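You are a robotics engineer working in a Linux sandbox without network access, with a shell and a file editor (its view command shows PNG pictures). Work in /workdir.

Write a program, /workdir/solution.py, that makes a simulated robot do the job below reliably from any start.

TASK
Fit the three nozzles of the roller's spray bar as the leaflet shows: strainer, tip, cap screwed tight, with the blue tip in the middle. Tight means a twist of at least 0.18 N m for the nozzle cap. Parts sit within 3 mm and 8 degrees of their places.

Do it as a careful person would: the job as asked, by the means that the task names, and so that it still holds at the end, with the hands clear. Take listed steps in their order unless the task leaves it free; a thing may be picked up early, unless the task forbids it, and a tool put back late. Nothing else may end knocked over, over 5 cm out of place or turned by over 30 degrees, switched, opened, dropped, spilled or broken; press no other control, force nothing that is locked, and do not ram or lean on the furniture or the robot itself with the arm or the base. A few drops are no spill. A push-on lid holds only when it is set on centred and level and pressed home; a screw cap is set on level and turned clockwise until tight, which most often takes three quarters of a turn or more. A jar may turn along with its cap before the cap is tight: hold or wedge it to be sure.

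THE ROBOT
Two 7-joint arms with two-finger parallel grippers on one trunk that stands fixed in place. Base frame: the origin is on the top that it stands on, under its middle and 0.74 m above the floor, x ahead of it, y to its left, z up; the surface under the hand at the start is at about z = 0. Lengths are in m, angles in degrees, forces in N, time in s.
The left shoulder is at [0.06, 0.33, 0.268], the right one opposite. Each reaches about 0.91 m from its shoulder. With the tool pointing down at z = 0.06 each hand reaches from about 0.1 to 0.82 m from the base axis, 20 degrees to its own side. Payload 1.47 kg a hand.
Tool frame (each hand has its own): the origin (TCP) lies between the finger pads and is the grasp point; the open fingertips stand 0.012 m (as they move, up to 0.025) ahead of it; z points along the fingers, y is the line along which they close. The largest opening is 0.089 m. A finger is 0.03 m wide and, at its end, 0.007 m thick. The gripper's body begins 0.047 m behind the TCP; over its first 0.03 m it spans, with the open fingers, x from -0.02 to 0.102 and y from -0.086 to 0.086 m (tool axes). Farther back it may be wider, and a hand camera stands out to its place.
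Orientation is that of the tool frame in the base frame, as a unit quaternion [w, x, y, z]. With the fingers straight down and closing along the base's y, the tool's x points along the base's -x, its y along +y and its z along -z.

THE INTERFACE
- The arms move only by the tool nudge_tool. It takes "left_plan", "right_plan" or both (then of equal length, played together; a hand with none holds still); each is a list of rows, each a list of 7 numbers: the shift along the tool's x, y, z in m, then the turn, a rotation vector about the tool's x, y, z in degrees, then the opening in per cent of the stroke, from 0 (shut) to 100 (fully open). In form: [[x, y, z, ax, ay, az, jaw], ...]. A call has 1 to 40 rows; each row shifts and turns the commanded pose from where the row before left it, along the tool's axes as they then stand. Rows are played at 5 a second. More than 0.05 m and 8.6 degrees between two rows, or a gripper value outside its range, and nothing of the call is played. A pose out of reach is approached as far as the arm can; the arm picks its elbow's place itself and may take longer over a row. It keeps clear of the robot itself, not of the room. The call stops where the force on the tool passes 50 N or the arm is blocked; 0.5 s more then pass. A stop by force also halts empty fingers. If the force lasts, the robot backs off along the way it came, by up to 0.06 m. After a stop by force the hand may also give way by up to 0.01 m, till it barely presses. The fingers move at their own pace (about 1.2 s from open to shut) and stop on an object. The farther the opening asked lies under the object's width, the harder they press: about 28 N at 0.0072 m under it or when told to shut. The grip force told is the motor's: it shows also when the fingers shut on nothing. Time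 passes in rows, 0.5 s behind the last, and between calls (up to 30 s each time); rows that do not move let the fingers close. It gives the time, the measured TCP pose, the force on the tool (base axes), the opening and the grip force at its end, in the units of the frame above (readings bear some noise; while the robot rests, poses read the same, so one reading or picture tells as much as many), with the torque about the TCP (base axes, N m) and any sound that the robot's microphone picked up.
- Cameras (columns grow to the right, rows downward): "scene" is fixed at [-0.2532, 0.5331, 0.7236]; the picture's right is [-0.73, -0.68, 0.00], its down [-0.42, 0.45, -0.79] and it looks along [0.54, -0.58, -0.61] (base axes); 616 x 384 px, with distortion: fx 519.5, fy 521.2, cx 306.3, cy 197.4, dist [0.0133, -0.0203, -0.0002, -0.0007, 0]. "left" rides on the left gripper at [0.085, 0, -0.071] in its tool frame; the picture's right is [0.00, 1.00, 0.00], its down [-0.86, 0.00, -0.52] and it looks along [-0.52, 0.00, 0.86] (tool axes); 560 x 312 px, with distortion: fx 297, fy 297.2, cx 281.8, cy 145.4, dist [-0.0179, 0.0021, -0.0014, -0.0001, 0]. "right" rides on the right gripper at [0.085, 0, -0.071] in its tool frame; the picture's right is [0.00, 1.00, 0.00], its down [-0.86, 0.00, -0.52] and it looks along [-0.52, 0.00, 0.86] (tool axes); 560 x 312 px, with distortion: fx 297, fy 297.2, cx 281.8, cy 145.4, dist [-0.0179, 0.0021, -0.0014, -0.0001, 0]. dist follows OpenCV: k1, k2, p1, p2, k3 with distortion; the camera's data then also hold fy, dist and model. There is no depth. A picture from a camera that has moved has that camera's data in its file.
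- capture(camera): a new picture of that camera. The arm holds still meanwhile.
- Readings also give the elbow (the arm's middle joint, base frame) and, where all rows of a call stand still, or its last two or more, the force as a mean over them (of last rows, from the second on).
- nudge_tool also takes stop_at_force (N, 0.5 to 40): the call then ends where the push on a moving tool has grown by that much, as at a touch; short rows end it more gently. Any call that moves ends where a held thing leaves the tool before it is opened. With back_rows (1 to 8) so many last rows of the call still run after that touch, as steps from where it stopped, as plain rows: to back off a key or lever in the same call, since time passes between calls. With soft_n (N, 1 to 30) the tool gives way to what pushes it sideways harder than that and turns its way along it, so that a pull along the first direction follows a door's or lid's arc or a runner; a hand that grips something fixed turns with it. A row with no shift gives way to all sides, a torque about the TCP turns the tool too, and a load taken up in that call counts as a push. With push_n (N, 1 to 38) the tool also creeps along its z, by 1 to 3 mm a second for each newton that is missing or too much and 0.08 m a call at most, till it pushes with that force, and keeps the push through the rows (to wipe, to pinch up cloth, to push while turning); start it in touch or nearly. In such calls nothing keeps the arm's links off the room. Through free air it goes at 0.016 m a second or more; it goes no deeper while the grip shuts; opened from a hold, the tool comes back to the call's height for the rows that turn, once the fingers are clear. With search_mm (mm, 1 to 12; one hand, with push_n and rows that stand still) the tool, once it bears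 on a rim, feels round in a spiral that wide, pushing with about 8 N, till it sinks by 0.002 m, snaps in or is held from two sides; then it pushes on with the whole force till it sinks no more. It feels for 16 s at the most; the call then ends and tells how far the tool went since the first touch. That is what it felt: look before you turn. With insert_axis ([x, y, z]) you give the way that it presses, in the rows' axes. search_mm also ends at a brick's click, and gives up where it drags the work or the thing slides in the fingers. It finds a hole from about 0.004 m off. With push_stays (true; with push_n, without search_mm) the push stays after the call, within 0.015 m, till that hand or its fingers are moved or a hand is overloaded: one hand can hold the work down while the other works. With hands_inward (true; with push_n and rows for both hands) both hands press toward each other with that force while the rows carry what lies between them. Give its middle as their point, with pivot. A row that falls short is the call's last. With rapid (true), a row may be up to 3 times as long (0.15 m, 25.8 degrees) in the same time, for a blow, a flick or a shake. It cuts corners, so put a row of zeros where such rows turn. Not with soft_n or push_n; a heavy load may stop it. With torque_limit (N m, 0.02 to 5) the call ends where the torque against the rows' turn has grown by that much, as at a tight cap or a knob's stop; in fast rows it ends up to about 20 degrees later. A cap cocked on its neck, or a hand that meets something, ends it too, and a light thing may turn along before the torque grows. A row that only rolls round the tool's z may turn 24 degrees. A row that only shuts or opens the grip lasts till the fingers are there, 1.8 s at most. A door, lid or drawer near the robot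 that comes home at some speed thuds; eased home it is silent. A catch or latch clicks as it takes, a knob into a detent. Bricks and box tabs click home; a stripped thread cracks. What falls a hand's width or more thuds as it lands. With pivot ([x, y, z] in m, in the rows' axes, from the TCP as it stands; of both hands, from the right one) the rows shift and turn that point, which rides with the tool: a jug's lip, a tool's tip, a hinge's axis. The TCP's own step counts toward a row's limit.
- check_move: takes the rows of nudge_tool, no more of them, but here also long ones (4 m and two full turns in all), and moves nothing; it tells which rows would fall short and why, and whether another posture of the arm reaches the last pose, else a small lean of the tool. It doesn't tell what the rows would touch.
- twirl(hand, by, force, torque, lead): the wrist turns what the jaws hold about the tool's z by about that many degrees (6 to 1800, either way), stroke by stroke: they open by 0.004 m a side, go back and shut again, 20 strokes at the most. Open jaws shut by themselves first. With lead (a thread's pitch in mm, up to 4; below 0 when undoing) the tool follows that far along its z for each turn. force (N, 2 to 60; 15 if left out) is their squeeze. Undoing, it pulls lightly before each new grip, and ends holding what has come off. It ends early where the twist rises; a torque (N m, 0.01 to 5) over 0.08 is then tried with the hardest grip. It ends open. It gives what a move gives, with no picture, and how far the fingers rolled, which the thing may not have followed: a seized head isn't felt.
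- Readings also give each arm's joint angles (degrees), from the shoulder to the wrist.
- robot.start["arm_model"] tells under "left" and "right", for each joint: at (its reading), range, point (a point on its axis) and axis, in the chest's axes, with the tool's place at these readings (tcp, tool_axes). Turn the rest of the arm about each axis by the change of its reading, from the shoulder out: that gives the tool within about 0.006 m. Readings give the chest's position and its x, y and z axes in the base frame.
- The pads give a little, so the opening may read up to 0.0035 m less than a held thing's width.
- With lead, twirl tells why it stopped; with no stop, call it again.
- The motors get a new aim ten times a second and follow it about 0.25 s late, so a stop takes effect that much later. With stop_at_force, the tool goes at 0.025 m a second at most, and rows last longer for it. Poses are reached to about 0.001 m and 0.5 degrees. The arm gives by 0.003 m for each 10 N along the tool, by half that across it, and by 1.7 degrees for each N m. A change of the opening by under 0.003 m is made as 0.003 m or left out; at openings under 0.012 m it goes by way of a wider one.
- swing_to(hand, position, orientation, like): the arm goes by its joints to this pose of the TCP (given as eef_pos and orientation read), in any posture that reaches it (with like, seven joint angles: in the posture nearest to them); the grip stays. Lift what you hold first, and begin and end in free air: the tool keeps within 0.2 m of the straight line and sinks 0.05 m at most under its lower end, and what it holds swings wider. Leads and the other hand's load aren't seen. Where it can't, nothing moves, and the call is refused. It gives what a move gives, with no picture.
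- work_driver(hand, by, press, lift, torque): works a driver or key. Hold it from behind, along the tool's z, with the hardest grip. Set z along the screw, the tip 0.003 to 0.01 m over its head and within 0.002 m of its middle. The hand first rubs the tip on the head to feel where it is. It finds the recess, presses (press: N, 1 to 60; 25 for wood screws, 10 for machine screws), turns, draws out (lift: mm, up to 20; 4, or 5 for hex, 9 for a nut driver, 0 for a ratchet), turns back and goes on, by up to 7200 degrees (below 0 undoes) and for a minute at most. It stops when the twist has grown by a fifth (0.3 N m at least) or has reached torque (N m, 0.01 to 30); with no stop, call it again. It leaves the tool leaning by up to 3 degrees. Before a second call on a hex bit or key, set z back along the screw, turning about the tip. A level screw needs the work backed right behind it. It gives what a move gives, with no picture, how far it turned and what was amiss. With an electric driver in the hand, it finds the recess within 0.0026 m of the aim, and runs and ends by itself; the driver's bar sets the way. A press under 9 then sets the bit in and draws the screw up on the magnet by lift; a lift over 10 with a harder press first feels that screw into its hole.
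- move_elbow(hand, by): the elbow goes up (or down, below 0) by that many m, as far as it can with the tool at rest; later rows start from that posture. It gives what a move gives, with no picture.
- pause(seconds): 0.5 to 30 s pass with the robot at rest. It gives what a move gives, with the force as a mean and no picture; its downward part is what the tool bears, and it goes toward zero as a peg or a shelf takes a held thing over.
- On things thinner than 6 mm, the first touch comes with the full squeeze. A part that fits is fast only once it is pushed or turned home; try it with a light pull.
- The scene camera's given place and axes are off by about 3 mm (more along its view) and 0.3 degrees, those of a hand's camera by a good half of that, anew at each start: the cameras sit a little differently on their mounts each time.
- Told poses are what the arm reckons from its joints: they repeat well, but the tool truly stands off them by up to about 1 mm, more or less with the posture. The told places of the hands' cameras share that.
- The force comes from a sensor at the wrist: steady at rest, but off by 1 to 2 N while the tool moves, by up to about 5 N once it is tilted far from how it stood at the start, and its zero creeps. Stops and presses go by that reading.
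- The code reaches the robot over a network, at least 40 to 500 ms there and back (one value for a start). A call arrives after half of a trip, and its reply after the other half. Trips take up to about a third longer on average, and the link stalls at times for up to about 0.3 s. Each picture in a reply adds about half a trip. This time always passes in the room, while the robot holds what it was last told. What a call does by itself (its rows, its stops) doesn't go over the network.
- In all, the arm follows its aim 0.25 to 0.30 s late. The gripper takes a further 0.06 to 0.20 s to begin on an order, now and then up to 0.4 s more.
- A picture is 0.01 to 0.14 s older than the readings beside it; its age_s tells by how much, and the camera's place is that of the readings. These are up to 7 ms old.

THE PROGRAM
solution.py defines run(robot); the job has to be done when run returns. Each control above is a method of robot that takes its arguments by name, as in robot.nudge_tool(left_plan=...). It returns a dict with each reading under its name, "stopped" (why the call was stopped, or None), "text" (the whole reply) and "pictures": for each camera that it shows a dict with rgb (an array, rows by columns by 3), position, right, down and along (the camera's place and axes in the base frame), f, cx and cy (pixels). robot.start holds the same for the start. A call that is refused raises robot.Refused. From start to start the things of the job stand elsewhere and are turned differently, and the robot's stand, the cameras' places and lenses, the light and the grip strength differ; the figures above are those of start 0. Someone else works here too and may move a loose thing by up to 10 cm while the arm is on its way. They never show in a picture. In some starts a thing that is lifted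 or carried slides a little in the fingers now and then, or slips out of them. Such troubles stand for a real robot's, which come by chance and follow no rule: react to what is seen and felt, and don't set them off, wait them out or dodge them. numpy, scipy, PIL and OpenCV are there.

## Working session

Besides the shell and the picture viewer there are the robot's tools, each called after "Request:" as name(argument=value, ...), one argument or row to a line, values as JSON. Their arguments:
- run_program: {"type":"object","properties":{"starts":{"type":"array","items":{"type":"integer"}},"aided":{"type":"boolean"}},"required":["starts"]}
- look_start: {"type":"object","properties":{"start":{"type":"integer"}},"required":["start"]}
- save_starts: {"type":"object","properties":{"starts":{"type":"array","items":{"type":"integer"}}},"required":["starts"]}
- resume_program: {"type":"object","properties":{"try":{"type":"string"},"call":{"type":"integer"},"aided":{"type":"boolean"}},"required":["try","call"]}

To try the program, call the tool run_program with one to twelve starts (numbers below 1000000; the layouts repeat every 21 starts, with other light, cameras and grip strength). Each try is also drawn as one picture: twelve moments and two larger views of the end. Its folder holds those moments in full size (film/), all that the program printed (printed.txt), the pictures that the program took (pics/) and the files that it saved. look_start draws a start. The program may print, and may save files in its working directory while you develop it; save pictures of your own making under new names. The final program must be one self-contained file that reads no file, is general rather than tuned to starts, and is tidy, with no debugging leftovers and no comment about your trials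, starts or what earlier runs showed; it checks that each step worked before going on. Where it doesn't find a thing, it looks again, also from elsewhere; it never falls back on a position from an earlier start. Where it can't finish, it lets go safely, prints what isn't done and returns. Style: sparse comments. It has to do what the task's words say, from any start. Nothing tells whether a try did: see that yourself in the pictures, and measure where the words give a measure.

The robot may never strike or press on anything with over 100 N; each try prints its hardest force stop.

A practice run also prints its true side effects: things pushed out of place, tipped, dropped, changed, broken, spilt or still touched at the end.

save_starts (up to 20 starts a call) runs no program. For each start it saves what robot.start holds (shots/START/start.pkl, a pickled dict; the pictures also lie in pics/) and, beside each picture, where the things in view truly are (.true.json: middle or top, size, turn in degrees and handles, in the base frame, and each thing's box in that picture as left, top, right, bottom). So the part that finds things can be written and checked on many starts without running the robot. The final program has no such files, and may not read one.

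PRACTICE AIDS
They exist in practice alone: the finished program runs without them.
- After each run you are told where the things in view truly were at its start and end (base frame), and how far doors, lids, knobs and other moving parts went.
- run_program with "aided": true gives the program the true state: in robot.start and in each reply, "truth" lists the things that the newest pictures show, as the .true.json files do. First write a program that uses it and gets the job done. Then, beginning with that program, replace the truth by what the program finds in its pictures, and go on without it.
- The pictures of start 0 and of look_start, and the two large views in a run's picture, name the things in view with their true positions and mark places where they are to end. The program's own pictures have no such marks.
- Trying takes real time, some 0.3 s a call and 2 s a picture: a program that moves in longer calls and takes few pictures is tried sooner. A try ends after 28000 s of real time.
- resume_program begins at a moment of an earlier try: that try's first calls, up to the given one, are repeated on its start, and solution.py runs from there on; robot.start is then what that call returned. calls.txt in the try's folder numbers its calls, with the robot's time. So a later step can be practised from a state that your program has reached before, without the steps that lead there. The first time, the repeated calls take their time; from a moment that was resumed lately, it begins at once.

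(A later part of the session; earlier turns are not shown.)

```bash
cd /workdir && cat src/a_geometry.py src/b_models.py src/d_kinematics.py
```

```text
"""Fits strainers, tips and caps to the three nozzles of the spray bar."""
from dataclasses import dataclass, field
from functools import lru_cache
from itertools import product

import cv2
import numpy as np
from numpy.linalg import inv, norm
from scipy.ndimage import map_coordinates
from scipy.optimize import least_squares
from scipy.spatial.transform import Rotation


class Trouble(Exception):
    """A step did not work."""


class Refusal(Trouble):
    """The robot declined a call, and nothing moved."""


# ---------------------------------------------------------------- geometry

def pose(position=(0, 0, 0), turn=np.eye(3)):
    frame = np.eye(4)
    frame[:3, :3], frame[:3, 3] = turn, position
    return frame


def shift(x=0.0, y=0.0, z=0.0):
    return pose((x, y, z))


def spin(axis, degrees):
    i, j = {"x": (1, 2), "y": (2, 0), "z": (0, 1)}[axis]
    frame = np.eye(4)
    frame[i, i] = frame[j, j] = np.cos(np.radians(degrees))
    frame[j, i] = np.sin(np.radians(degrees))
    frame[i, j] = -frame[j, i]
    return frame


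def flat(x, y, yaw):
    return shift(x, y) @ spin("z", yaw)


def apply(frames, points):
    return np.asarray(points) @ frames[..., :3, :3].swapaxes(-1, -2) + frames[..., None, :3, 3]


def heading(vector):
    return np.degrees(np.arctan2(vector[1], vector[0]))


def wrap(degrees, period=360):
    return (degrees + period / 2) % period - period / 2


def gap(a, b):
    """Distance and angle between two poses."""
    cosine = (np.sum(a[:3, :3] * b[:3, :3]) - 1) / 2
    return norm(a[:3, 3] - b[:3, 3]), np.degrees(np.arccos(np.clip(cosine, -1, 1)))


def circle(radius, height, count=24):
    angles = np.linspace(0, 2 * np.pi, count, endpoint=False)
    return np.stack([radius * np.cos(angles), radius * np.sin(angles), np.full(count, height)], 1)


DOWN = spin("y", 180)
CORNERS = np.array(list(product((-1, 1), repeat=3)))


@dataclass
class Block:
    """A box, its upright edges grown by a radius."""
    frame: np.ndarray
    half: tuple
    radius: float = 0.0

    def moved(self, frame):
        return Block(frame @ self.frame, self.half, self.radius)

    def corners(self, margin=0.0):
        rounding = circle(self.radius, 0, 12 if self.radius else 1)
        return apply(self.frame, (CORNERS[:, None] * np.add(self.half, margin) + rounding).reshape(-1, 3))

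    def skin(self, pitch):
        axes = [np.linspace(-h, h, int(np.ceil(2 * h / pitch)) + 1) for h in self.half]
        points = np.array(list(product(*axes)))
        return apply(self.frame, points[np.isclose(abs(points), self.half).any(1)])

    def distance(self, points):
        x, y, z = np.moveaxis(abs((points - self.frame[:3, 3]) @ self.frame[:3, :3]) - self.half, -1, 0)
        side = np.hypot(x.clip(0), y.clip(0)) + np.maximum(x, y).clip(None, 0) - self.radius
        return np.hypot(side.clip(0), z.clip(0)) + np.maximum(side, z).clip(None, 0)


def box(x, y, z, radius=0.0):
    spans = np.array([x, y, z], float)
    return Block(pose(spans.mean(1)), tuple(np.ptp(spans, axis=1) / 2), radius)


def around(middle, half):
    return middle - half, middle + half


# ---------------------------------------------------------------- the things

# Bar frame: origin on the bench under the middle nozzle, x toward the leaflet, y along the bar.
NOZZLES = (-0.115, 0.0, 0.115)
RIM, BORE, BORE_HEIGHT = 0.092, 0.0076, 0.0915
CLAMPS = (-0.171, 0.171)
RACK_X, RACK_Y, RACK_PITCH, RACK_FLOOR = -0.1165, 0.236, 0.055, 0.004
RACK_WEBS = (-0.31, -0.263, -0.209, -0.16, 0.16, 0.209, 0.263, 0.31)
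COLOURED = [box(around(0, 0.026), around(y, 0.013), (0, 0.066)) for y in CLAMPS]
COLOURED += [box(around(0, 0.048), around(y, 0.016), (0, 0.008)) for y in CLAMPS]
COLOURED += [box(around(0, 0.017), y, (0.025, 0.056)) for y in ((-0.218, -0.2), (0.2, 0.216))]
COLOURED += [box(around(0, 0.01), (0.216, 0.246), (0.03, 0.05))]
PIPE = shift(z=0.04) @ spin("x", -90)
BAR = COLOURED + [box((0, 0), (0, 0), around(0, 0.2), 0.013).moved(PIPE)]
BAR += [box((0, 0), (0, 0), around(y, 0.015), 0.018).moved(PIPE) for y in NOZZLES]
BAR += [box(around(0, 0.028), around(y, 0.011), (0.030, 0.050)) for y in NOZZLES]
NECKS = [box((0, 0), (y, y), (0.05, RIM), 0.013) for y in NOZZLES]
RACKS = [box(around(RACK_X, 0.0175), around(y, 0.078), (0, top)) for y, top in ((-RACK_Y, 0.010), (RACK_Y, 0.016))]
RACK_FEET = [box(around(RACK_X, 0.0175), around(y, 0.096), (0, RACK_FLOOR)) for y in (-RACK_Y, RACK_Y)]
# The wall with its posts, the stores along it, the lamp overhead and the benches to either side.
KEEP_OUT = [box((0.41, 2), (-2, 2), (0, 2)), box((0.26, 2), (-2, 2), (0, 0.24)), box((-0.05, 2), (-2, 2), (1.2, 2)),
            box((-0.4, 2), (-2, -0.85), (0, 0.35)), box((-0.4, 2), (0.85, 2), (0, 0.35))]

# Leaflet frame: origin at the middle of its lower edge, from which it leans back along x.
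LEAN = 27
LEAFLET = box((0, 0.002), around(0, 0.21), (0, 0.305)).moved(spin("y", LEAN))

# Marks to find the furniture by: colour, height, weight and places.
BAR_MARKS = [
    ("green", 0.055, 2.0, list(product((-0.018, -0.006, 0.006, 0.018), CLAMPS))),
    ("green", 0.055, -2.0, [*product((-0.055, 0.055), CLAMPS), *product((0,), (-0.225, -0.115, 0.115, 0.225))]),
    ("dark", 0.085, 1.0, list(product((0,), NOZZLES))),
    ("dark", 0.045, 1.0, list(product((-0.018, 0.018), NOZZLES))),
    ("dark", 0.045, -2.0, list(product((-0.018, 0, 0.018), (-0.0575, 0.0575)))),
    ("pale", 0.010, 1.0, list(product(around(RACK_X, 0.011), RACK_WEBS))),
    ("pale", 0.010, -1.0, list(product(around(RACK_X, 0.028), RACK_WEBS))),
]
LEAFLET_MARKS = [
    ("pale", 0.0, 2.0, list(product((0.008,), np.linspace(-0.2, 0.2, 11)))),
    ("pale", 0.0, -2.0, list(product((-0.008,), np.linspace(-0.2, 0.2, 11)))),
] + [("pale", z, weight, list(product((z * np.tan(np.radians(LEAN)),), (-y, y))))
     for z in (0.01, 0.05, 0.1) for weight, y in ((0.5, 0.202), (-0.5, 0.218))]


def turned(*rings):
    """Convex pieces of a turned part from rings in mm: height, radius, colouring up to the next."""
    return [(np.vstack([circle(r0, z0), circle(r1, z1)]) / 1000, shade)
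            for (z0, r0, shade), (z1, r1, _) in zip(rings, rings[1:]) if shade is not None]


@dataclass(eq=False)
class Kind:
    """A sort of part. Its frame lies in its foot, z along its axis, a cap's wings along x."""
    name: str
    colour: str
    pieces: list
    height: float
    radius: float
    entry: float     # the height of its foot just before it can touch the nozzle
    seat: float      # the height of its foot once it is set on
    play: float      # how far over its seat it may be let go
    rests: tuple     # the tilts at which it comes to rest
    holds: tuple     # where it is gripped to fit it: height, width
    spares: tuple    # where else it can be gripped
    mouth: tuple = ()  # its open end: height, a radius on the rim, a radius inside
    winged: bool = False

    def __post_init__(self):
        self.points = np.vstack([points for points, _ in self.pieces])

    def gape(self, width):
        """An opening that clears the part, held at this width."""
        return round(max(width, 2 * self.radius) + 0.011, 3)


STRAINER = Kind(
    "strainer", "green",
    turned((0, 5.8, 1), (1, 6.6, 1), (4.8, 6.6, None), (4.8, 6.3, 0), (20.8, 6.3, None), (20.8, 7.2, 1),
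           (28, 7.2, None), (28, 10.5, 1), (31, 10.5, None), (31.1, 5, 0.7), (31.2, 5, None)),
    height=0.031, radius=0.0105, entry=0.094, seat=0.0645, play=0.012, rests=(0, 82, 180),
    holds=((0.0295, 0.021),), spares=((0.012, 0.013), (0.005, 0.013)), mouth=(0.031, 0.008, 0.0025))
RED, BLUE = (Kind(
    f"{colour} tip", colour,
    turned((0, 4.2, 1), (6, 4.5, None), (6, 10.5, 1), (8.7, 10.5, None), (8.7, 6.5, 1), (19.5, 6.5, 1), (21, 5, None),
           (21.1, 2.2, 0), (21.2, 2.2, None)),
    height=0.021, radius=0.0105, entry=0.0975, seat=0.0895, play=0.003, rests=(0, 42, 110, 180),
    holds=((0.0155, 0.013),), spares=((0.0074, 0.021),)) for colour in ("red", "blue"))
CAP = Kind(
    "cap", "yellow",
    turned((-0.1, 12, 0.7), (0, 12, None), (0, 16.5, 1), (18.5, 16.5, None), (18.6, 7, 0), (18.7, 7, None))
    + [(box(around(0, 0.023), around(0, 0.0025), (0.001, 0.0165)).corners(), 1)],
    height=0.0185, radius=0.0165, entry=0.098, seat=0.0868, play=0.0025, rests=(0, 90, 180),
    holds=((0.009, 0.033), (0.014, 0.033)), spares=((0.009, 0.046),), mouth=(0, 0.0148, 0.0105), winged=True)
STEPS = ((STRAINER,) * 3, (RED, BLUE, RED), (CAP,) * 3)


@dataclass(eq=False)
class Part:
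    kind: Kind
    frame: np.ndarray
    score: float = 0.0
    detail: float = 0.0
    due: float = 0.0  # for a part that creeps, the time at which it gets to this place

    @property
    def middle(self):
        return self.frame[:3, 3] + self.frame[:3, 2] * self.kind.height / 2

    @property
    def tilt(self):
        return np.degrees(np.arccos(self.frame[2, 2].clip(-1, 1)))

    def moved(self, frame):
        return Part(self.kind, frame @ self.frame, self.score, self.detail)

    def points(self):
        return apply(self.frame, self.kind.points)

    def blocks(self):
        body = box((0, 0), (0, 0), (0, self.kind.height), self.kind.radius)
        wings = [box(around(0, 0.023), around(0, 0.0025), (0, self.kind.height))] * self.kind.winged
        return [block.moved(self.frame) for block in [body] + wings]


def resting(kind, tilt, roll=0.0):
    """A part that rests on the level zero, its middle over the origin."""
    part = Part(kind, spin("y", tilt) @ spin("z", roll) @ shift(z=-kind.height / 2))
    return part.moved(shift(z=-part.points()[:, 2].min()))


# ---------------------------------------------------------------- the robot's body

# Balls that cover the right arm while it stands straight up: link, place from its foot, radius.
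BALLS = np.array([
    (0, 0, 0, 0.025, 0.06), (0, 0, 0, 0.075, 0.055), (0, 0, 0, 0.125, 0.055),
    (1, 0, 0, 0.175, 0.055), (1, 0, -0.012, 0.225, 0.056), (1, 0, -0.015, 0.268, 0.056),
    (2, 0, 0.03, 0.268, 0.052), (2, 0, 0.075, 0.268, 0.055), (2, 0, 0.08, 0.32, 0.048), (2, 0, 0.07, 0.372, 0.055),
    (2, 0, 0.01, 0.378, 0.052), (3, 0, 0, 0.435, 0.05), (3, 0.005, 0.008, 0.49, 0.052), (3, 0.045, 0.015, 0.555, 0.054),
    (4, 0.0525, -0.06, 0.561, 0.054), (4, 0.02, -0.072, 0.615, 0.05), (4, -0.02, -0.06, 0.665, 0.054),
    (4, -0.025, 0, 0.67, 0.05), (5, -0.025, 0, 0.73, 0.048), (5, -0.025, -0.005, 0.785, 0.048),
    (5, -0.025, -0.045, 0.835, 0.048), (5, -0.025, -0.06, 0.9035, 0.046),
    (6, -0.025, 0.005, 0.9035, 0.048), (6, -0.063, 0, 0.905, 0.047), (6, -0.101, 0, 0.885, 0.044),
    (6, -0.101, 0, 0.93, 0.044), (7, -0.101, 0, 0.98, 0.05)])
LINKS = BALLS[:, 0].astype(int)
HAND_BALLS = np.array([(0, 0, -0.11, 0.07), (0, -0.04, -0.03, 0.06), (0, 0.04, -0.03, 0.06), (0.08, 0, -0.085, 0.04)])
POST = [box((0, 0), (0, 0), (0, 0.09), 0.05), box((-0.10, 0.072), (-0.028, 0.028), (0.07, 0.118)),
        box((0, 0), (0, 0), (0, 0.85), 0.024).moved(shift(-0.01, 0, 0.1) @ spin("y", -14.5)),
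        box((-0.24, -0.03), (-0.09, 0.09), (0.72, 1.05))]
STROKE = 0.089
ASIDE = np.array([(turn, -12, 0, 35, 0, 45, 0) for turn in (-90, -115, -70, -140)], float)
LENS = pose((0.085, 0, -0.071), spin("y", -31.2)[:3, :3])


def reach(opening):
    """How far the fingertips stand ahead of the TCP."""
    return np.sqrt(0.055 ** 2 - (opening / 2 - 0.009) ** 2) - 0.0295


def fingers(opening):
    tip, inner = reach(opening), opening / 2
    blocks = []
    for side in (-1, 1):
        for width, thick, z in ((0.0155, 0.007, (tip - 0.012, tip)), (0.0155, 0.014, (tip - 0.075, tip - 0.009))):
            blocks.append(box(around(0, width), sorted((side * inner, side * (inner + thick))), z))
    return blocks


@lru_cache(maxsize=None)
def hand_points(opening):
    blocks = [box((-0.024, 0.029), around(0, 0.053), (-0.09, -0.045)),
              box(around(0, 0.037), around(0, 0.051), (-0.155, -0.09)),
              box((-0.058, -0.037), around(0, 0.018), (-0.12, -0.08)),
              box(around(0, 0.013), around(0, 0.014), (-0.026, 0)).moved(LENS),
              box((-0.07, -0.01), around(0, 0.005), (-0.022, -0.012)).moved(LENS)]
    knuckles = [(x, side * (opening / 2 + 0.014 + 0.037 * k), reach(opening) - 0.042 - 0.026 * k - dz)
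                for x in (-0.008, 0.008) for side in (-1, 1) for k in (0.25, 0.5, 0.75, 1) for dz in (0, 0.015)]
    return np.vstack([b.skin(0.009) for b in fingers(opening)] + [b.skin(0.016) for b in blocks] + [knuckles])


class Chain:
    """The kinematics of one arm."""

    def __init__(self, model, chest):
        self.at, self.limits = np.array(model["at"]), np.array(model["range"])
        self.points = apply(chest, model["point"])
        self.axes = np.array(model["axis"]) @ chest[:3, :3].T
        self.axes /= norm(self.axes, axis=1, keepdims=True)
        self.tcp = chest @ pose(model["tcp"], Rotation.from_matrix(np.array(model["tool_axes"]).T).as_matrix())
        self.foot = self.points[0] * (1, 1, 0)
        self.sense = np.sign(self.axes[0, 2])
        back = inv(self.links(np.zeros((1, 7)))[0])[LINKS]
        self.ball_places = apply(back, (BALLS[:, 1:4] * (1, self.sense, 1) + self.foot)[:, None])

    def links(self, postures):
        angles = np.radians(postures - self.at)
        steps = np.tile(np.eye(4), (len(angles), 7, 1, 1))
        turns = Rotation.from_rotvec((angles[..., None] * self.axes).reshape(-1, 3)).as_matrix()
        steps[..., :3, :3] = turns.reshape(-1, 7, 3, 3)
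        steps[..., :3, 3] = self.points - np.einsum("njab,jb->nja", steps[..., :3, :3], self.points)
        frames = [np.tile(np.eye(4), (len(angles), 1, 1))]
        for joint in range(7):
            frames.append(frames[-1] @ steps[:, joint])
        return np.stack(frames, 1)

    def tools(self, postures):
        return self.links(np.atleast_2d(postures))[:, 7] @ self.tcp

    def balls(self, postures):
        return apply(self.links(np.atleast_2d(postures))[:, LINKS], self.ball_places)[:, :, 0]

    def seeds(self, goals, swivel=0.0):
        wrists = apply(goals, [(0, 0, -0.25)])[:, 0] - self.foot
        postures = np.tile([0, 0, swivel, 120, 0, 60, 0.0], (len(goals), 1))
        postures[:, 0] = self.sense * heading(wrists.T) - 0.5 * swivel
        rest = inv(self.tools(postures)) @ goals
        postures[:, 6] = self.sense * heading((rest[:, 0, 0] + rest[:, 1, 1], rest[:, 1, 0] - rest[:, 0, 1]))
        return postures

    def solve(self, goals, postures, rounds=25):
        """Postures for the goals, the third joint kept, and which of them are within reach."""
        postures = np.array(np.broadcast_to(postures, (len(goals), 7)), float)
        free = [0, 1, 3, 4, 5, 6]
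        for _ in range(rounds):
            links = self.links(postures)
            tools = links[:, 7] @ self.tcp
            turn = Rotation.from_matrix(goals[:, :3, :3] @ tools[:, :3, :3].swapaxes(1, 2)).as_rotvec()
            miss = np.hstack([goals[:, :3, 3] - tools[:, :3, 3], 0.25 * turn])
            if abs(miss).max() < 1e-4:
                break
            points = apply(links[:, :7], self.points[:, None])[:, :, 0]
            axes = np.einsum("njab,jb->nja", links[:, :7, :3, :3], self.axes)
            slopes = np.concatenate([np.cross(axes, tools[:, None, :3, 3] - points), 0.25 * axes], 2)[:, free]
            step = np.linalg.solve(slopes @ slopes.swapaxes(1, 2) + 1e-4 * np.eye(6), slopes @ miss[..., None])[..., 0]
            postures[:, free] += np.degrees(step) / np.maximum(1, abs(step).max(1, keepdims=True) / 0.4)
        within = ((postures > self.limits[:, 0] + 6) & (postures < self.limits[:, 1] - 6)).all(1)
        return postures, within & (norm(miss, axis=1) < 1e-3)
```

```bash
cd /workdir && cat src/e_arm.py src/f_grasps.py
```

```text
# ---------------------------------------------------------------- moving

def twin(part, parts, within=0.03):
    """The nearest of the parts that may be the same one, or None."""
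    near = [other for other in parts if other.kind is part.kind and norm(other.middle - part.middle) < within]
    return min(near, key=lambda other: norm(other.middle - part.middle), default=None)


@dataclass
class Room:
    """What is known to stand on the bench."""
    bar: np.ndarray = None
    leaflet: np.ndarray = None
    loose: list = field(default_factory=list)
    fitted: list = field(default_factory=lambda: [[], [], []])

    def furniture(self, but=()):
        """The bar with what is fitted to it, but for the nozzles named, and the leaflet."""
        blocks = [block.moved(self.bar) for block in BAR] + [LEAFLET.moved(self.leaflet)]
        for index, (neck, parts) in enumerate(zip(NECKS, self.fitted)):
            if index not in but:
                blocks += [neck.moved(self.bar)] + [block for part in parts for block in part.blocks()]
        return blocks

    def blocks(self, but=()):
        blocks = POST + self.furniture(but) + [block.moved(self.bar) for block in RACKS + RACK_FEET + KEEP_OUT]
        return blocks + [block for part in self.loose if part not in but for block in part.blocks()]

    def wanted(self):
        return [step[index] for index, parts in enumerate(self.fitted) for step in STEPS[len(parts):]]

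    def note(self, view):
        """Bring the loose parts up to date with a picture."""
        coloured = [block.moved(self.bar) for block in COLOURED] + [LEAFLET.moved(self.leaflet)]
        plain = view.cover(coloured + [block for part in sum(self.fitted, []) for block in part.blocks()], 0.003)
        clear = plain * view.past_fingers() * view.cover(self.furniture(), 0.001)
        found = find_loose(view, clear, plain, self.bar, dict.fromkeys(self.wanted()))
        kept = []
        for part in self.loose:
            points, again = part.points(), twin(part, found)
            enough = min(0.7 * part.detail, 700)
            gone = (view.detail(part.middle) > enough and view.sample(clear, points).mean() > 0.7
                    and view.sample(view.maps[part.kind.colour], (points + part.middle) / 2).mean() < 0.1)
            if not (gone or again and again.detail > enough):
                kept.append(part)
        self.loose = kept + [part for part in found if not twin(part, kept)]

    def follow(self, part, view, within):
        """A part as a new picture shows it, or None; a cap seen edge-on keeps the top that it had."""
        self.note(view)
        seen = twin(part, self.loose, within)
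        if seen and seen.kind is CAP and seen.frame[:, 2] @ part.frame[:, 2] < -0.5:
            ray = seen.middle - view.camera[:3, 3]
            if abs(ray @ seen.frame[:3, 2]) < 0.35 * norm(ray):
                seen.frame = seen.frame @ shift(z=CAP.height) @ spin("x", 180)
        return seen

    def way_out(self, part):
        """The step away from the bar after which a part can be lifted past it."""
        away = self.bar[:3, 0] * np.sign(apply(inv(self.bar), [part.middle])[0, 0])
        trail = np.vstack([part.points() + (0, 0, z) for z in np.arange(0.005, 0.09, 0.005)])
        for step in np.arange(0, 0.04, 0.003):
            if min(block.distance(trail + step * away).min() for block in self.furniture()) > 0.004:
                break
        return pose(step * away)

    def distance(self, points, but=(), care=0.05):
        """For clouds of points, how far each point is from the nearest thing, up to a limit."""
        least = np.minimum(points[..., 2] + 0.002, care)
        middles = points.mean(1)
        spreads = norm(points - middles[:, None], axis=2).max(1)
        for block in self.blocks(but):
            near = block.distance(middles) < spreads + care
            if near.any():
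                least[near] = np.minimum(least[near], block.distance(points[near]))
        return least


def between(points, balls, radii):
    squares = (points ** 2).sum(-1)[..., None] + (balls ** 2).sum(-1)[..., None, :]
    return np.sqrt((squares - 2 * points @ balls.swapaxes(-1, -2)).clip(0)) - radii


class Arm:
    """One arm: its readings, its camera and its moves."""

    def __init__(self, robot, name, readings, room):
        self.robot, self.name, self.readings, self.room = robot, name, readings, room
        chest = pose(readings["chest position"], np.array(readings["chest axes"]).T)
        self.chain = Chain(robot.start["arm_model"][name], chest)
        self.mount = (inv(self.tool) @ View(robot.start["pictures"][name]).camera)[:3, 3]
        self.jaws = STROKE
        self.load = None
        self.other = None
        self.rest = self.joints

    def reading(self, key):
        return np.array(self.readings[f"{self.name}_{key}"])

    @property
    def tool(self):
        return pose(self.reading("eef_pos"), Rotation.from_quat(np.roll(self.reading("orientation"), -1)).as_matrix())

    @property
    def joints(self):
        return self.reading("joint angles")

    @property
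    def opening(self):
        return round(float(self.reading("gripper_width").clip(0, STROKE)), 3)

    @property
    def clock(self):
        return self.readings["clock"]

    def call(self, control, **arguments):
        try:
            reply = getattr(self.robot, control)(**arguments)
        except self.robot.Refused as refusal:
            raise Refusal(f"{control} was refused: {refusal}") from None
        self.readings.update(reply)
        return reply["stopped"]

    def look(self):
        self.call("pause", seconds=0.5)
        view = View(self.robot.capture(camera=self.name)["pictures"][self.name])
        view.tool, view.opening = self.tool, self.opening
        view.camera[:3, 3] = apply(self.tool, [self.mount])[0]
        return view

    def rows(self, goal, pace=0.03, turn=8.0):
        step = inv(self.tool) @ goal
        rotation = Rotation.from_matrix(step[:3, :3]).as_rotvec(degrees=True)
        count = int(np.clip(np.ceil(max(norm(step[:3, 3]) / pace, norm(rotation) / turn)), 1, 38))
        shifts = Rotation.from_rotvec(-np.arange(count)[:, None] * rotation / count, degrees=True).apply(step[:3, 3])
        return [[*(part / count), *(rotation / count), 100 * self.jaws / STROKE] for part in shifts]

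    def roll(self, degrees):
        return [[0, 0, 0, 0, 0, degrees, 100 * self.jaws / STROKE]]

    def still(self):
        return self.roll(0)

    def play(self, rows, **options):
        return self.call("nudge_tool", **{f"{self.name}_plan": np.array(rows, float).tolist()}, **options)

    def set_jaws(self, opening):
        self.jaws = float(np.clip(opening, 0, STROKE))
        self.play(self.still())

    def expect(self, goal, stopped=None):
        distance, angle = gap(self.tool, goal)
        if stopped or distance > 0.005 or angle > 2:
            raise Trouble(f"the {self.name} hand did not get to its place: {stopped or 'it fell short'}")

    def glide(self, goal, pace=0.03, turn=8.0):
        """Go straight to a pose through free air."""
        self.expect(goal, self.play(self.rows(goal, pace, turn)))

    def feel(self, goal, force, pace):
        """Go toward a pose; whether the tool met something on the way."""
        return bool(self.play(self.rows(goal, pace), stop_at_force=force))

    def retreat(self, goal):
        if self.play(self.rows(goal, 0.015)):
            self.glide(goal, 0.015)

    def holds(self):
        return self.opening > self.jaws + 0.003

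    def clearance(self, postures, opening, load=None, but=()):
        """How near the arm comes to the room, to the other arm at rest and to itself."""
        points = hand_points(opening) if load is None else np.vstack([hand_points(opening), load.points()])
        hand = apply(self.chain.tools(postures), points)
        balls, radii = self.chain.balls(postures), BALLS[:, 4]
        outer, trunk, wrist = LINKS >= 3, LINKS <= 2, LINKS >= 5
        other = self.other.chain
        others = np.vstack([other.balls(self.other.rest)[0], apply(other.tools(self.other.rest)[0], HAND_BALLS[:, :3])])
        other_radii = np.concatenate([radii, HAND_BALLS[:, 3]])
        gaps = [self.room.distance(hand, but),
                self.room.distance(balls[:, outer], but, 0.12) - radii[outer],
                between(hand[:, ::3], others, other_radii).min(2) - 0.005,
                between(balls, others, other_radii).min(2) - radii - 0.005,
                between(hand[:, ::3], balls[:, trunk], radii[trunk]).min(2) - 0.005,
                between(balls[:, wrist], balls[:, trunk], radii[trunk]).min(2) - radii[wrist] + 0.005]
        return np.hstack(gaps).min(1)

    def rate(self, paths, opening, but, swivel):
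        """For paths of poses, the first of them in free air: the posture to begin in, and a cost."""
        paths = np.asarray(paths)
        costs = np.zeros(len(paths))
        first = postures = self.chain.seeds(paths[:, 0], swivel)
        for index in range(paths.shape[1]):
            live = np.flatnonzero(np.isfinite(costs))
            if not len(live):
                break
            before, postures = postures, postures.copy()
            postures[live], reached = self.chain.solve(paths[live, index], before[live])
            costs[live[~reached]] = np.inf
            live = live[reached]
            if index == 0:
                first = postures
            if len(live):
                load, margin = (None, 0.003) if index else (self.load, 0.012)
                spare = self.clearance(postures[live], opening, load, but) - margin
                strain = ramp(abs(postures[live, 6]), 110, 170) + ramp(abs(postures[live, 4]), 80, 150)
                strain += ramp(postures[live, 3], 168, 176) + ramp(postures[live, 3], 45, 15)
                costs[live] += np.where(spare < 0, np.inf, ramp(spare, 0.015, 0) ** 2 + 0.5 * strain)
        effort = abs(first - self.joints).max(1) / 400
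        return first, costs + effort + abs(swivel) / 40

    def detours(self, ends):
        """Postures to pass through: raised ones first, then ever freer ones."""
        for rise, out in ((0.06, 0), (0.14, 0), (0.08, 0.07), (0.14, -0.08)):
            tools = self.chain.tools(ends)
            outward = (tools[:, :3, 3] - self.chain.foot) * (1, 1, 0)
            tools[:, :3, 3] += out * outward / norm(outward, axis=1, keepdims=True) + (0, 0, rise)
            postures, reached = self.chain.solve(tools, ends)
            yield from postures[reached]
        chance = np.random.default_rng(0)
        for spread in np.linspace(0, 1.5, 120):
            posture = ends[0] + chance.uniform(-0.1, 1.1) * (ends[1] - ends[0])
            posture[1:6] += chance.uniform(0.2, 1) * (np.array([-20, 0, 90, 0, 100]) - posture[1:6])
            posture += spread * chance.normal(0, (40, 20, 10, 25, 10, 20, 40))
            yield posture.clip(*(self.chain.limits + (12, -12)).T)

    def route(self, end):
        """Postures that lead round everything to a posture, or None."""
        ends = np.array([self.chain.solve(self.tool[None], self.joints)[0][0], end])
        places = self.chain.tools(ends)[:, :3, 3]
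        spare = self.clearance(ends, self.opening, self.load) - 0.004

        def clear(postures):
            away = norm(self.chain.tools(postures)[:, None, :3, 3] - places, axis=2)
            need = (spare + 0.15 * (away - 0.02).clip(0)).min(1).clip(None, 0.025)
            return (self.clearance(postures, self.opening, self.load) >= need).all()

        def free(a, b):
            return clear(np.linspace(a, b, 7)) and clear(np.linspace(a, b, int(abs(b - a).max() / 2) + 4))

        def attach(ways, posture):
            for way in sorted(ways, key=lambda way: norm(way[-1] - posture) + 20 * len(way))[:3]:
                if free(way[-1], posture):
                    ways.append(way + [posture])
                    return ways[-1]
            return None

        if free(*ends):
            return list(ends)
        outward, backward = [[ends[0]]], [[ends[1]]]
        for posture in self.detours(ends):
            there, back = attach(outward, posture), attach(backward, posture)
            if there and back:
                return there + back[-2::-1]
        return None

    def swing(self, start, end, goal):
        """Follow a line of postures, in pieces straight enough for the robot to keep to it."""
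        tcp = self.chain.tools(np.linspace(start, end, 15))[:, :3, 3]
        bulge = norm(tcp - np.linspace(tcp[0], tcp[-1], 15), axis=1).max()
        if bulge < 0.14 and tcp[:, 2].min() > tcp[[0, -1], 2].min() - 0.03:
            turn = np.roll(Rotation.from_matrix(goal[:3, :3]).as_quat(), 1)
            try:
                return self.expect(goal, self.call("swing_to", hand=self.name, position=goal[:3, 3].tolist(),
                                                   orientation=turn.tolist(), like=end.tolist()))
            except Refusal:
                if abs(end - start).max() < 15:
                    return self.glide(goal)
        half = (start + end) / 2
        self.swing(start, half, self.chain.tools(half)[0])
        self.swing(half, end, goal)

    def travel(self, posture, goal=None):
        """Go to a posture; whether there was a free way."""
        way = self.route(posture)
        if way is None:
            return False
        goals = self.chain.tools(np.array(way[1:]))
        if goal is not None:
            goals[-1] = goal
        for leg in zip(way, way[1:], goals):
            self.swing(*leg)
        return True

    def park(self):
        for posture in ASIDE[self.clearance(ASIDE, STROKE) > 0.04]:
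            if abs(self.joints - posture).max() < 8 or self.travel(posture):
                self.rest = posture
                return
        raise Trouble(f"the {self.name} arm has no free way back")


class Arms:
    """Both arms, of which one works while the other stands aside."""

    def __init__(self, robot, room):
        readings = dict(robot.start)
        left, right = self.both = [Arm(robot, name, readings, room) for name in ("left", "right")]
        left.other, right.other = right, left
        self.active = left

    def options(self, paths, costs, openings, but, arms):
        order = np.argsort(costs)
        for swivels, batch in product(((0,), (-35, 35), (-70, 70)), np.array_split(order, len(order) // 200 + 1)):
            options = []
            for arm, swivel, opening in product(arms, swivels, np.unique(openings[batch])):
                some = batch[openings[batch] == opening]
                postures, extra = arm.rate(paths[some], opening, but, swivel)
                totals = costs[some] + extra + 0.4 * (arm is not self.active)
                options += [(total, arm, *option) for total, *option in zip(totals, some, postures) if total < np.inf]
            yield from sorted(options, key=lambda option: option[0])[:5]

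    def approach(self, paths, costs, openings, but=(), arms=None):
        """Bring a hand to the beginning of the best path; the index of that path, or None."""
        if not len(paths):
            return None
        paths, (costs, openings, _) = np.array(paths), np.broadcast_arrays(costs, openings, np.zeros(len(paths)))
        for _, arm, index, posture in self.options(paths, costs, openings, but, arms or self.both):
            if arm is not self.active:
                self.active.park()
                self.active = arm
            opening = arm.jaws if arm.load else openings[index]
            if opening < arm.jaws - 0.001:
                arm.set_jaws(opening)
            if arm.travel(posture, paths[index, 0]):
                if opening > arm.jaws + 0.001:
                    arm.set_jaws(opening)
                return index
        return None

    def look_from(self, tools, costs, arms=None):
        found = self.approach(np.array(tools)[:, None], costs, STROKE, arms=arms) is not None
        return self.active.look() if found else None


# ---------------------------------------------------------------- grasps

SQUEEZE, STEEPEST = 0.008, 62


@dataclass
class Grasp:
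    tool: np.ndarray
    width: float
    cost: float
    narrowest: float  # the least width that the part may offer as it settles between the pads


def above(tool, distance=0.07):
    """A pose drawn back from another, between upward and the way the fingers came."""
    back = (0, 0, 1) - tool[:3, 2]
    return pose(distance * back / norm(back)) @ tool


def grasp_pose(frame, hold, yaw, lean=0, across=0.0, depth=0.005):
    """Where the tool stands to close across a frame's axis, the fingertips a depth past the hold."""
    height, width = hold
    return frame @ shift(z=height) @ spin("z", yaw) @ DOWN @ spin("y", lean) @ shift(across, 0, depth - reach(width))


def width_between_pads(part, tool, width):
    x, y, z = apply(inv(tool), part.points()).T
    return 2 * abs(y[(abs(x) < 0.017) & (z < reach(width) + 0.0012)]).max(initial=0)


def lowest_fingertip(tool, width):
    return apply(tool, list(product((-0.0155, 0.0155), (0,), (reach(width),))))[:, 2].min()


def resting_pitches(load):
    """The pitches of the tool at which a held part stands as it would at rest."""
    x, _, z = load.frame[:3, 2]
    for tilt, sign in product(load.kind.rests, (-1, 1)):
        cosine = np.cos(np.radians(tilt)) / max(np.hypot(x, z), 1e-6)
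        pitch = wrap(sign * np.degrees(np.arccos(np.clip(cosine, -1, 1))) - heading((-z, -x)))
        if abs(cosine) < 1.005 and abs(pitch) <= STEEPEST and (sign > 0 or tilt % 180):
            yield pitch


def setting(load, width, pitch):
    """A cost that favours an upright part, and the tool's pose to set a held part down over the origin."""
    tool = DOWN @ spin("y", pitch)
    part = load.moved(tool)
    tool = shift(*-part.middle[:2], -part.points()[:, 2].min()) @ tool
    room = lowest_fingertip(tool, width)
    rest = min(part.kind.rests, key=lambda rest: abs(rest - part.tilt))
    cost = rest / 10 + abs(rest - part.tilt) / 5 + abs(pitch) / 60 - 300 * min(room, 0.004) + 6 * (room < 0.001)
    return cost, shift(z=max(0.001 - room, 0)) @ tool


def fitting_grasps(part):
    """Grasps along the axis of a part that points upward."""
    ways = product(enumerate(part.kind.holds), range(0, 360, 15), (0, -0.004, 0.004, -0.008, 0.008), (0.005, 0.003))
    for (rank, hold), yaw, across, depth in ways:
        tool = grasp_pose(part.frame, hold, yaw, 0, across, depth)
        if part.tilt < 50 and abs(width_between_pads(part, tool, hold[1]) - hold[1]) < 0.001:
            skew = part.kind.winged * abs(wrap(yaw, 90))
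            yield Grasp(tool, hold[1], 0.4 * rank + 100 * abs(across) - 150 * depth + skew / 60, hold[1])


def shifting_grasps(part):
    """Grasps with which a part can be set down elsewhere, and more upright if it is not."""
    holds = part.kind.holds + part.kind.spares
    offsets = list(product((0, -0.011, -0.006, 0.006, 0.011), (0.005, 0.003)))
    level = abs(part.frame[2, 2]) > 0.999
    slimmest = min(part.kind.height, *(width for _, width in holds))
    yaws = range(0, 360, 15) if level else heading(part.frame[2]) + np.array([0, 180])
    for yaw, lean in product(yaws, range(-180, 180, 10 if level else 2)):
        pitch = Part(part.kind, part.frame @ spin("z", yaw) @ spin("y", lean)).tilt
        for (rank, hold), (across, depth) in product(enumerate(holds), offsets if pitch <= STEEPEST else ()):
            tool = grasp_pose(part.frame, hold, yaw, lean, across, depth)
            room, width = lowest_fingertip(tool, hold[1]), width_between_pads(part, tool, hold[1])
            if room > 0.0012 and (abs(width - hold[1]) < 0.001 or part.kind.winged and not level and width < hold[1]):
                load = part.moved(inv(tool))
                cost = min((setting(load, hold[1], rest)[0] for rest in resting_pitches(load)), default=np.inf)
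                if cost < max(part.tilt / 10 - 1.5, 1.5):
                    cost += pitch / 60 + 0.3 * rank + 50 * abs(across) - 150 * depth - 300 * min(room, 0.004)
                    yield Grasp(tool, hold[1], cost, hold[1] if part.tilt < 50 else min(hold[1], slimmest))
    for yaw, lean, (across, depth) in product(range(0, 360, 15), range(-60, 61, 15), () if level else offsets):
        width = round(2 * abs((part.points() - part.middle) @ spin("z", yaw)[:3, 1]).max(), 3)
        tool = grasp_pose(pose(part.middle), (0, width), yaw, lean, across, depth)
        cost = part.tilt / 10 + abs(lean) / 60 + 20 * width + 50 * abs(across) - 150 * depth
        yield Grasp(tool, width, cost, min(width, slimmest))
```

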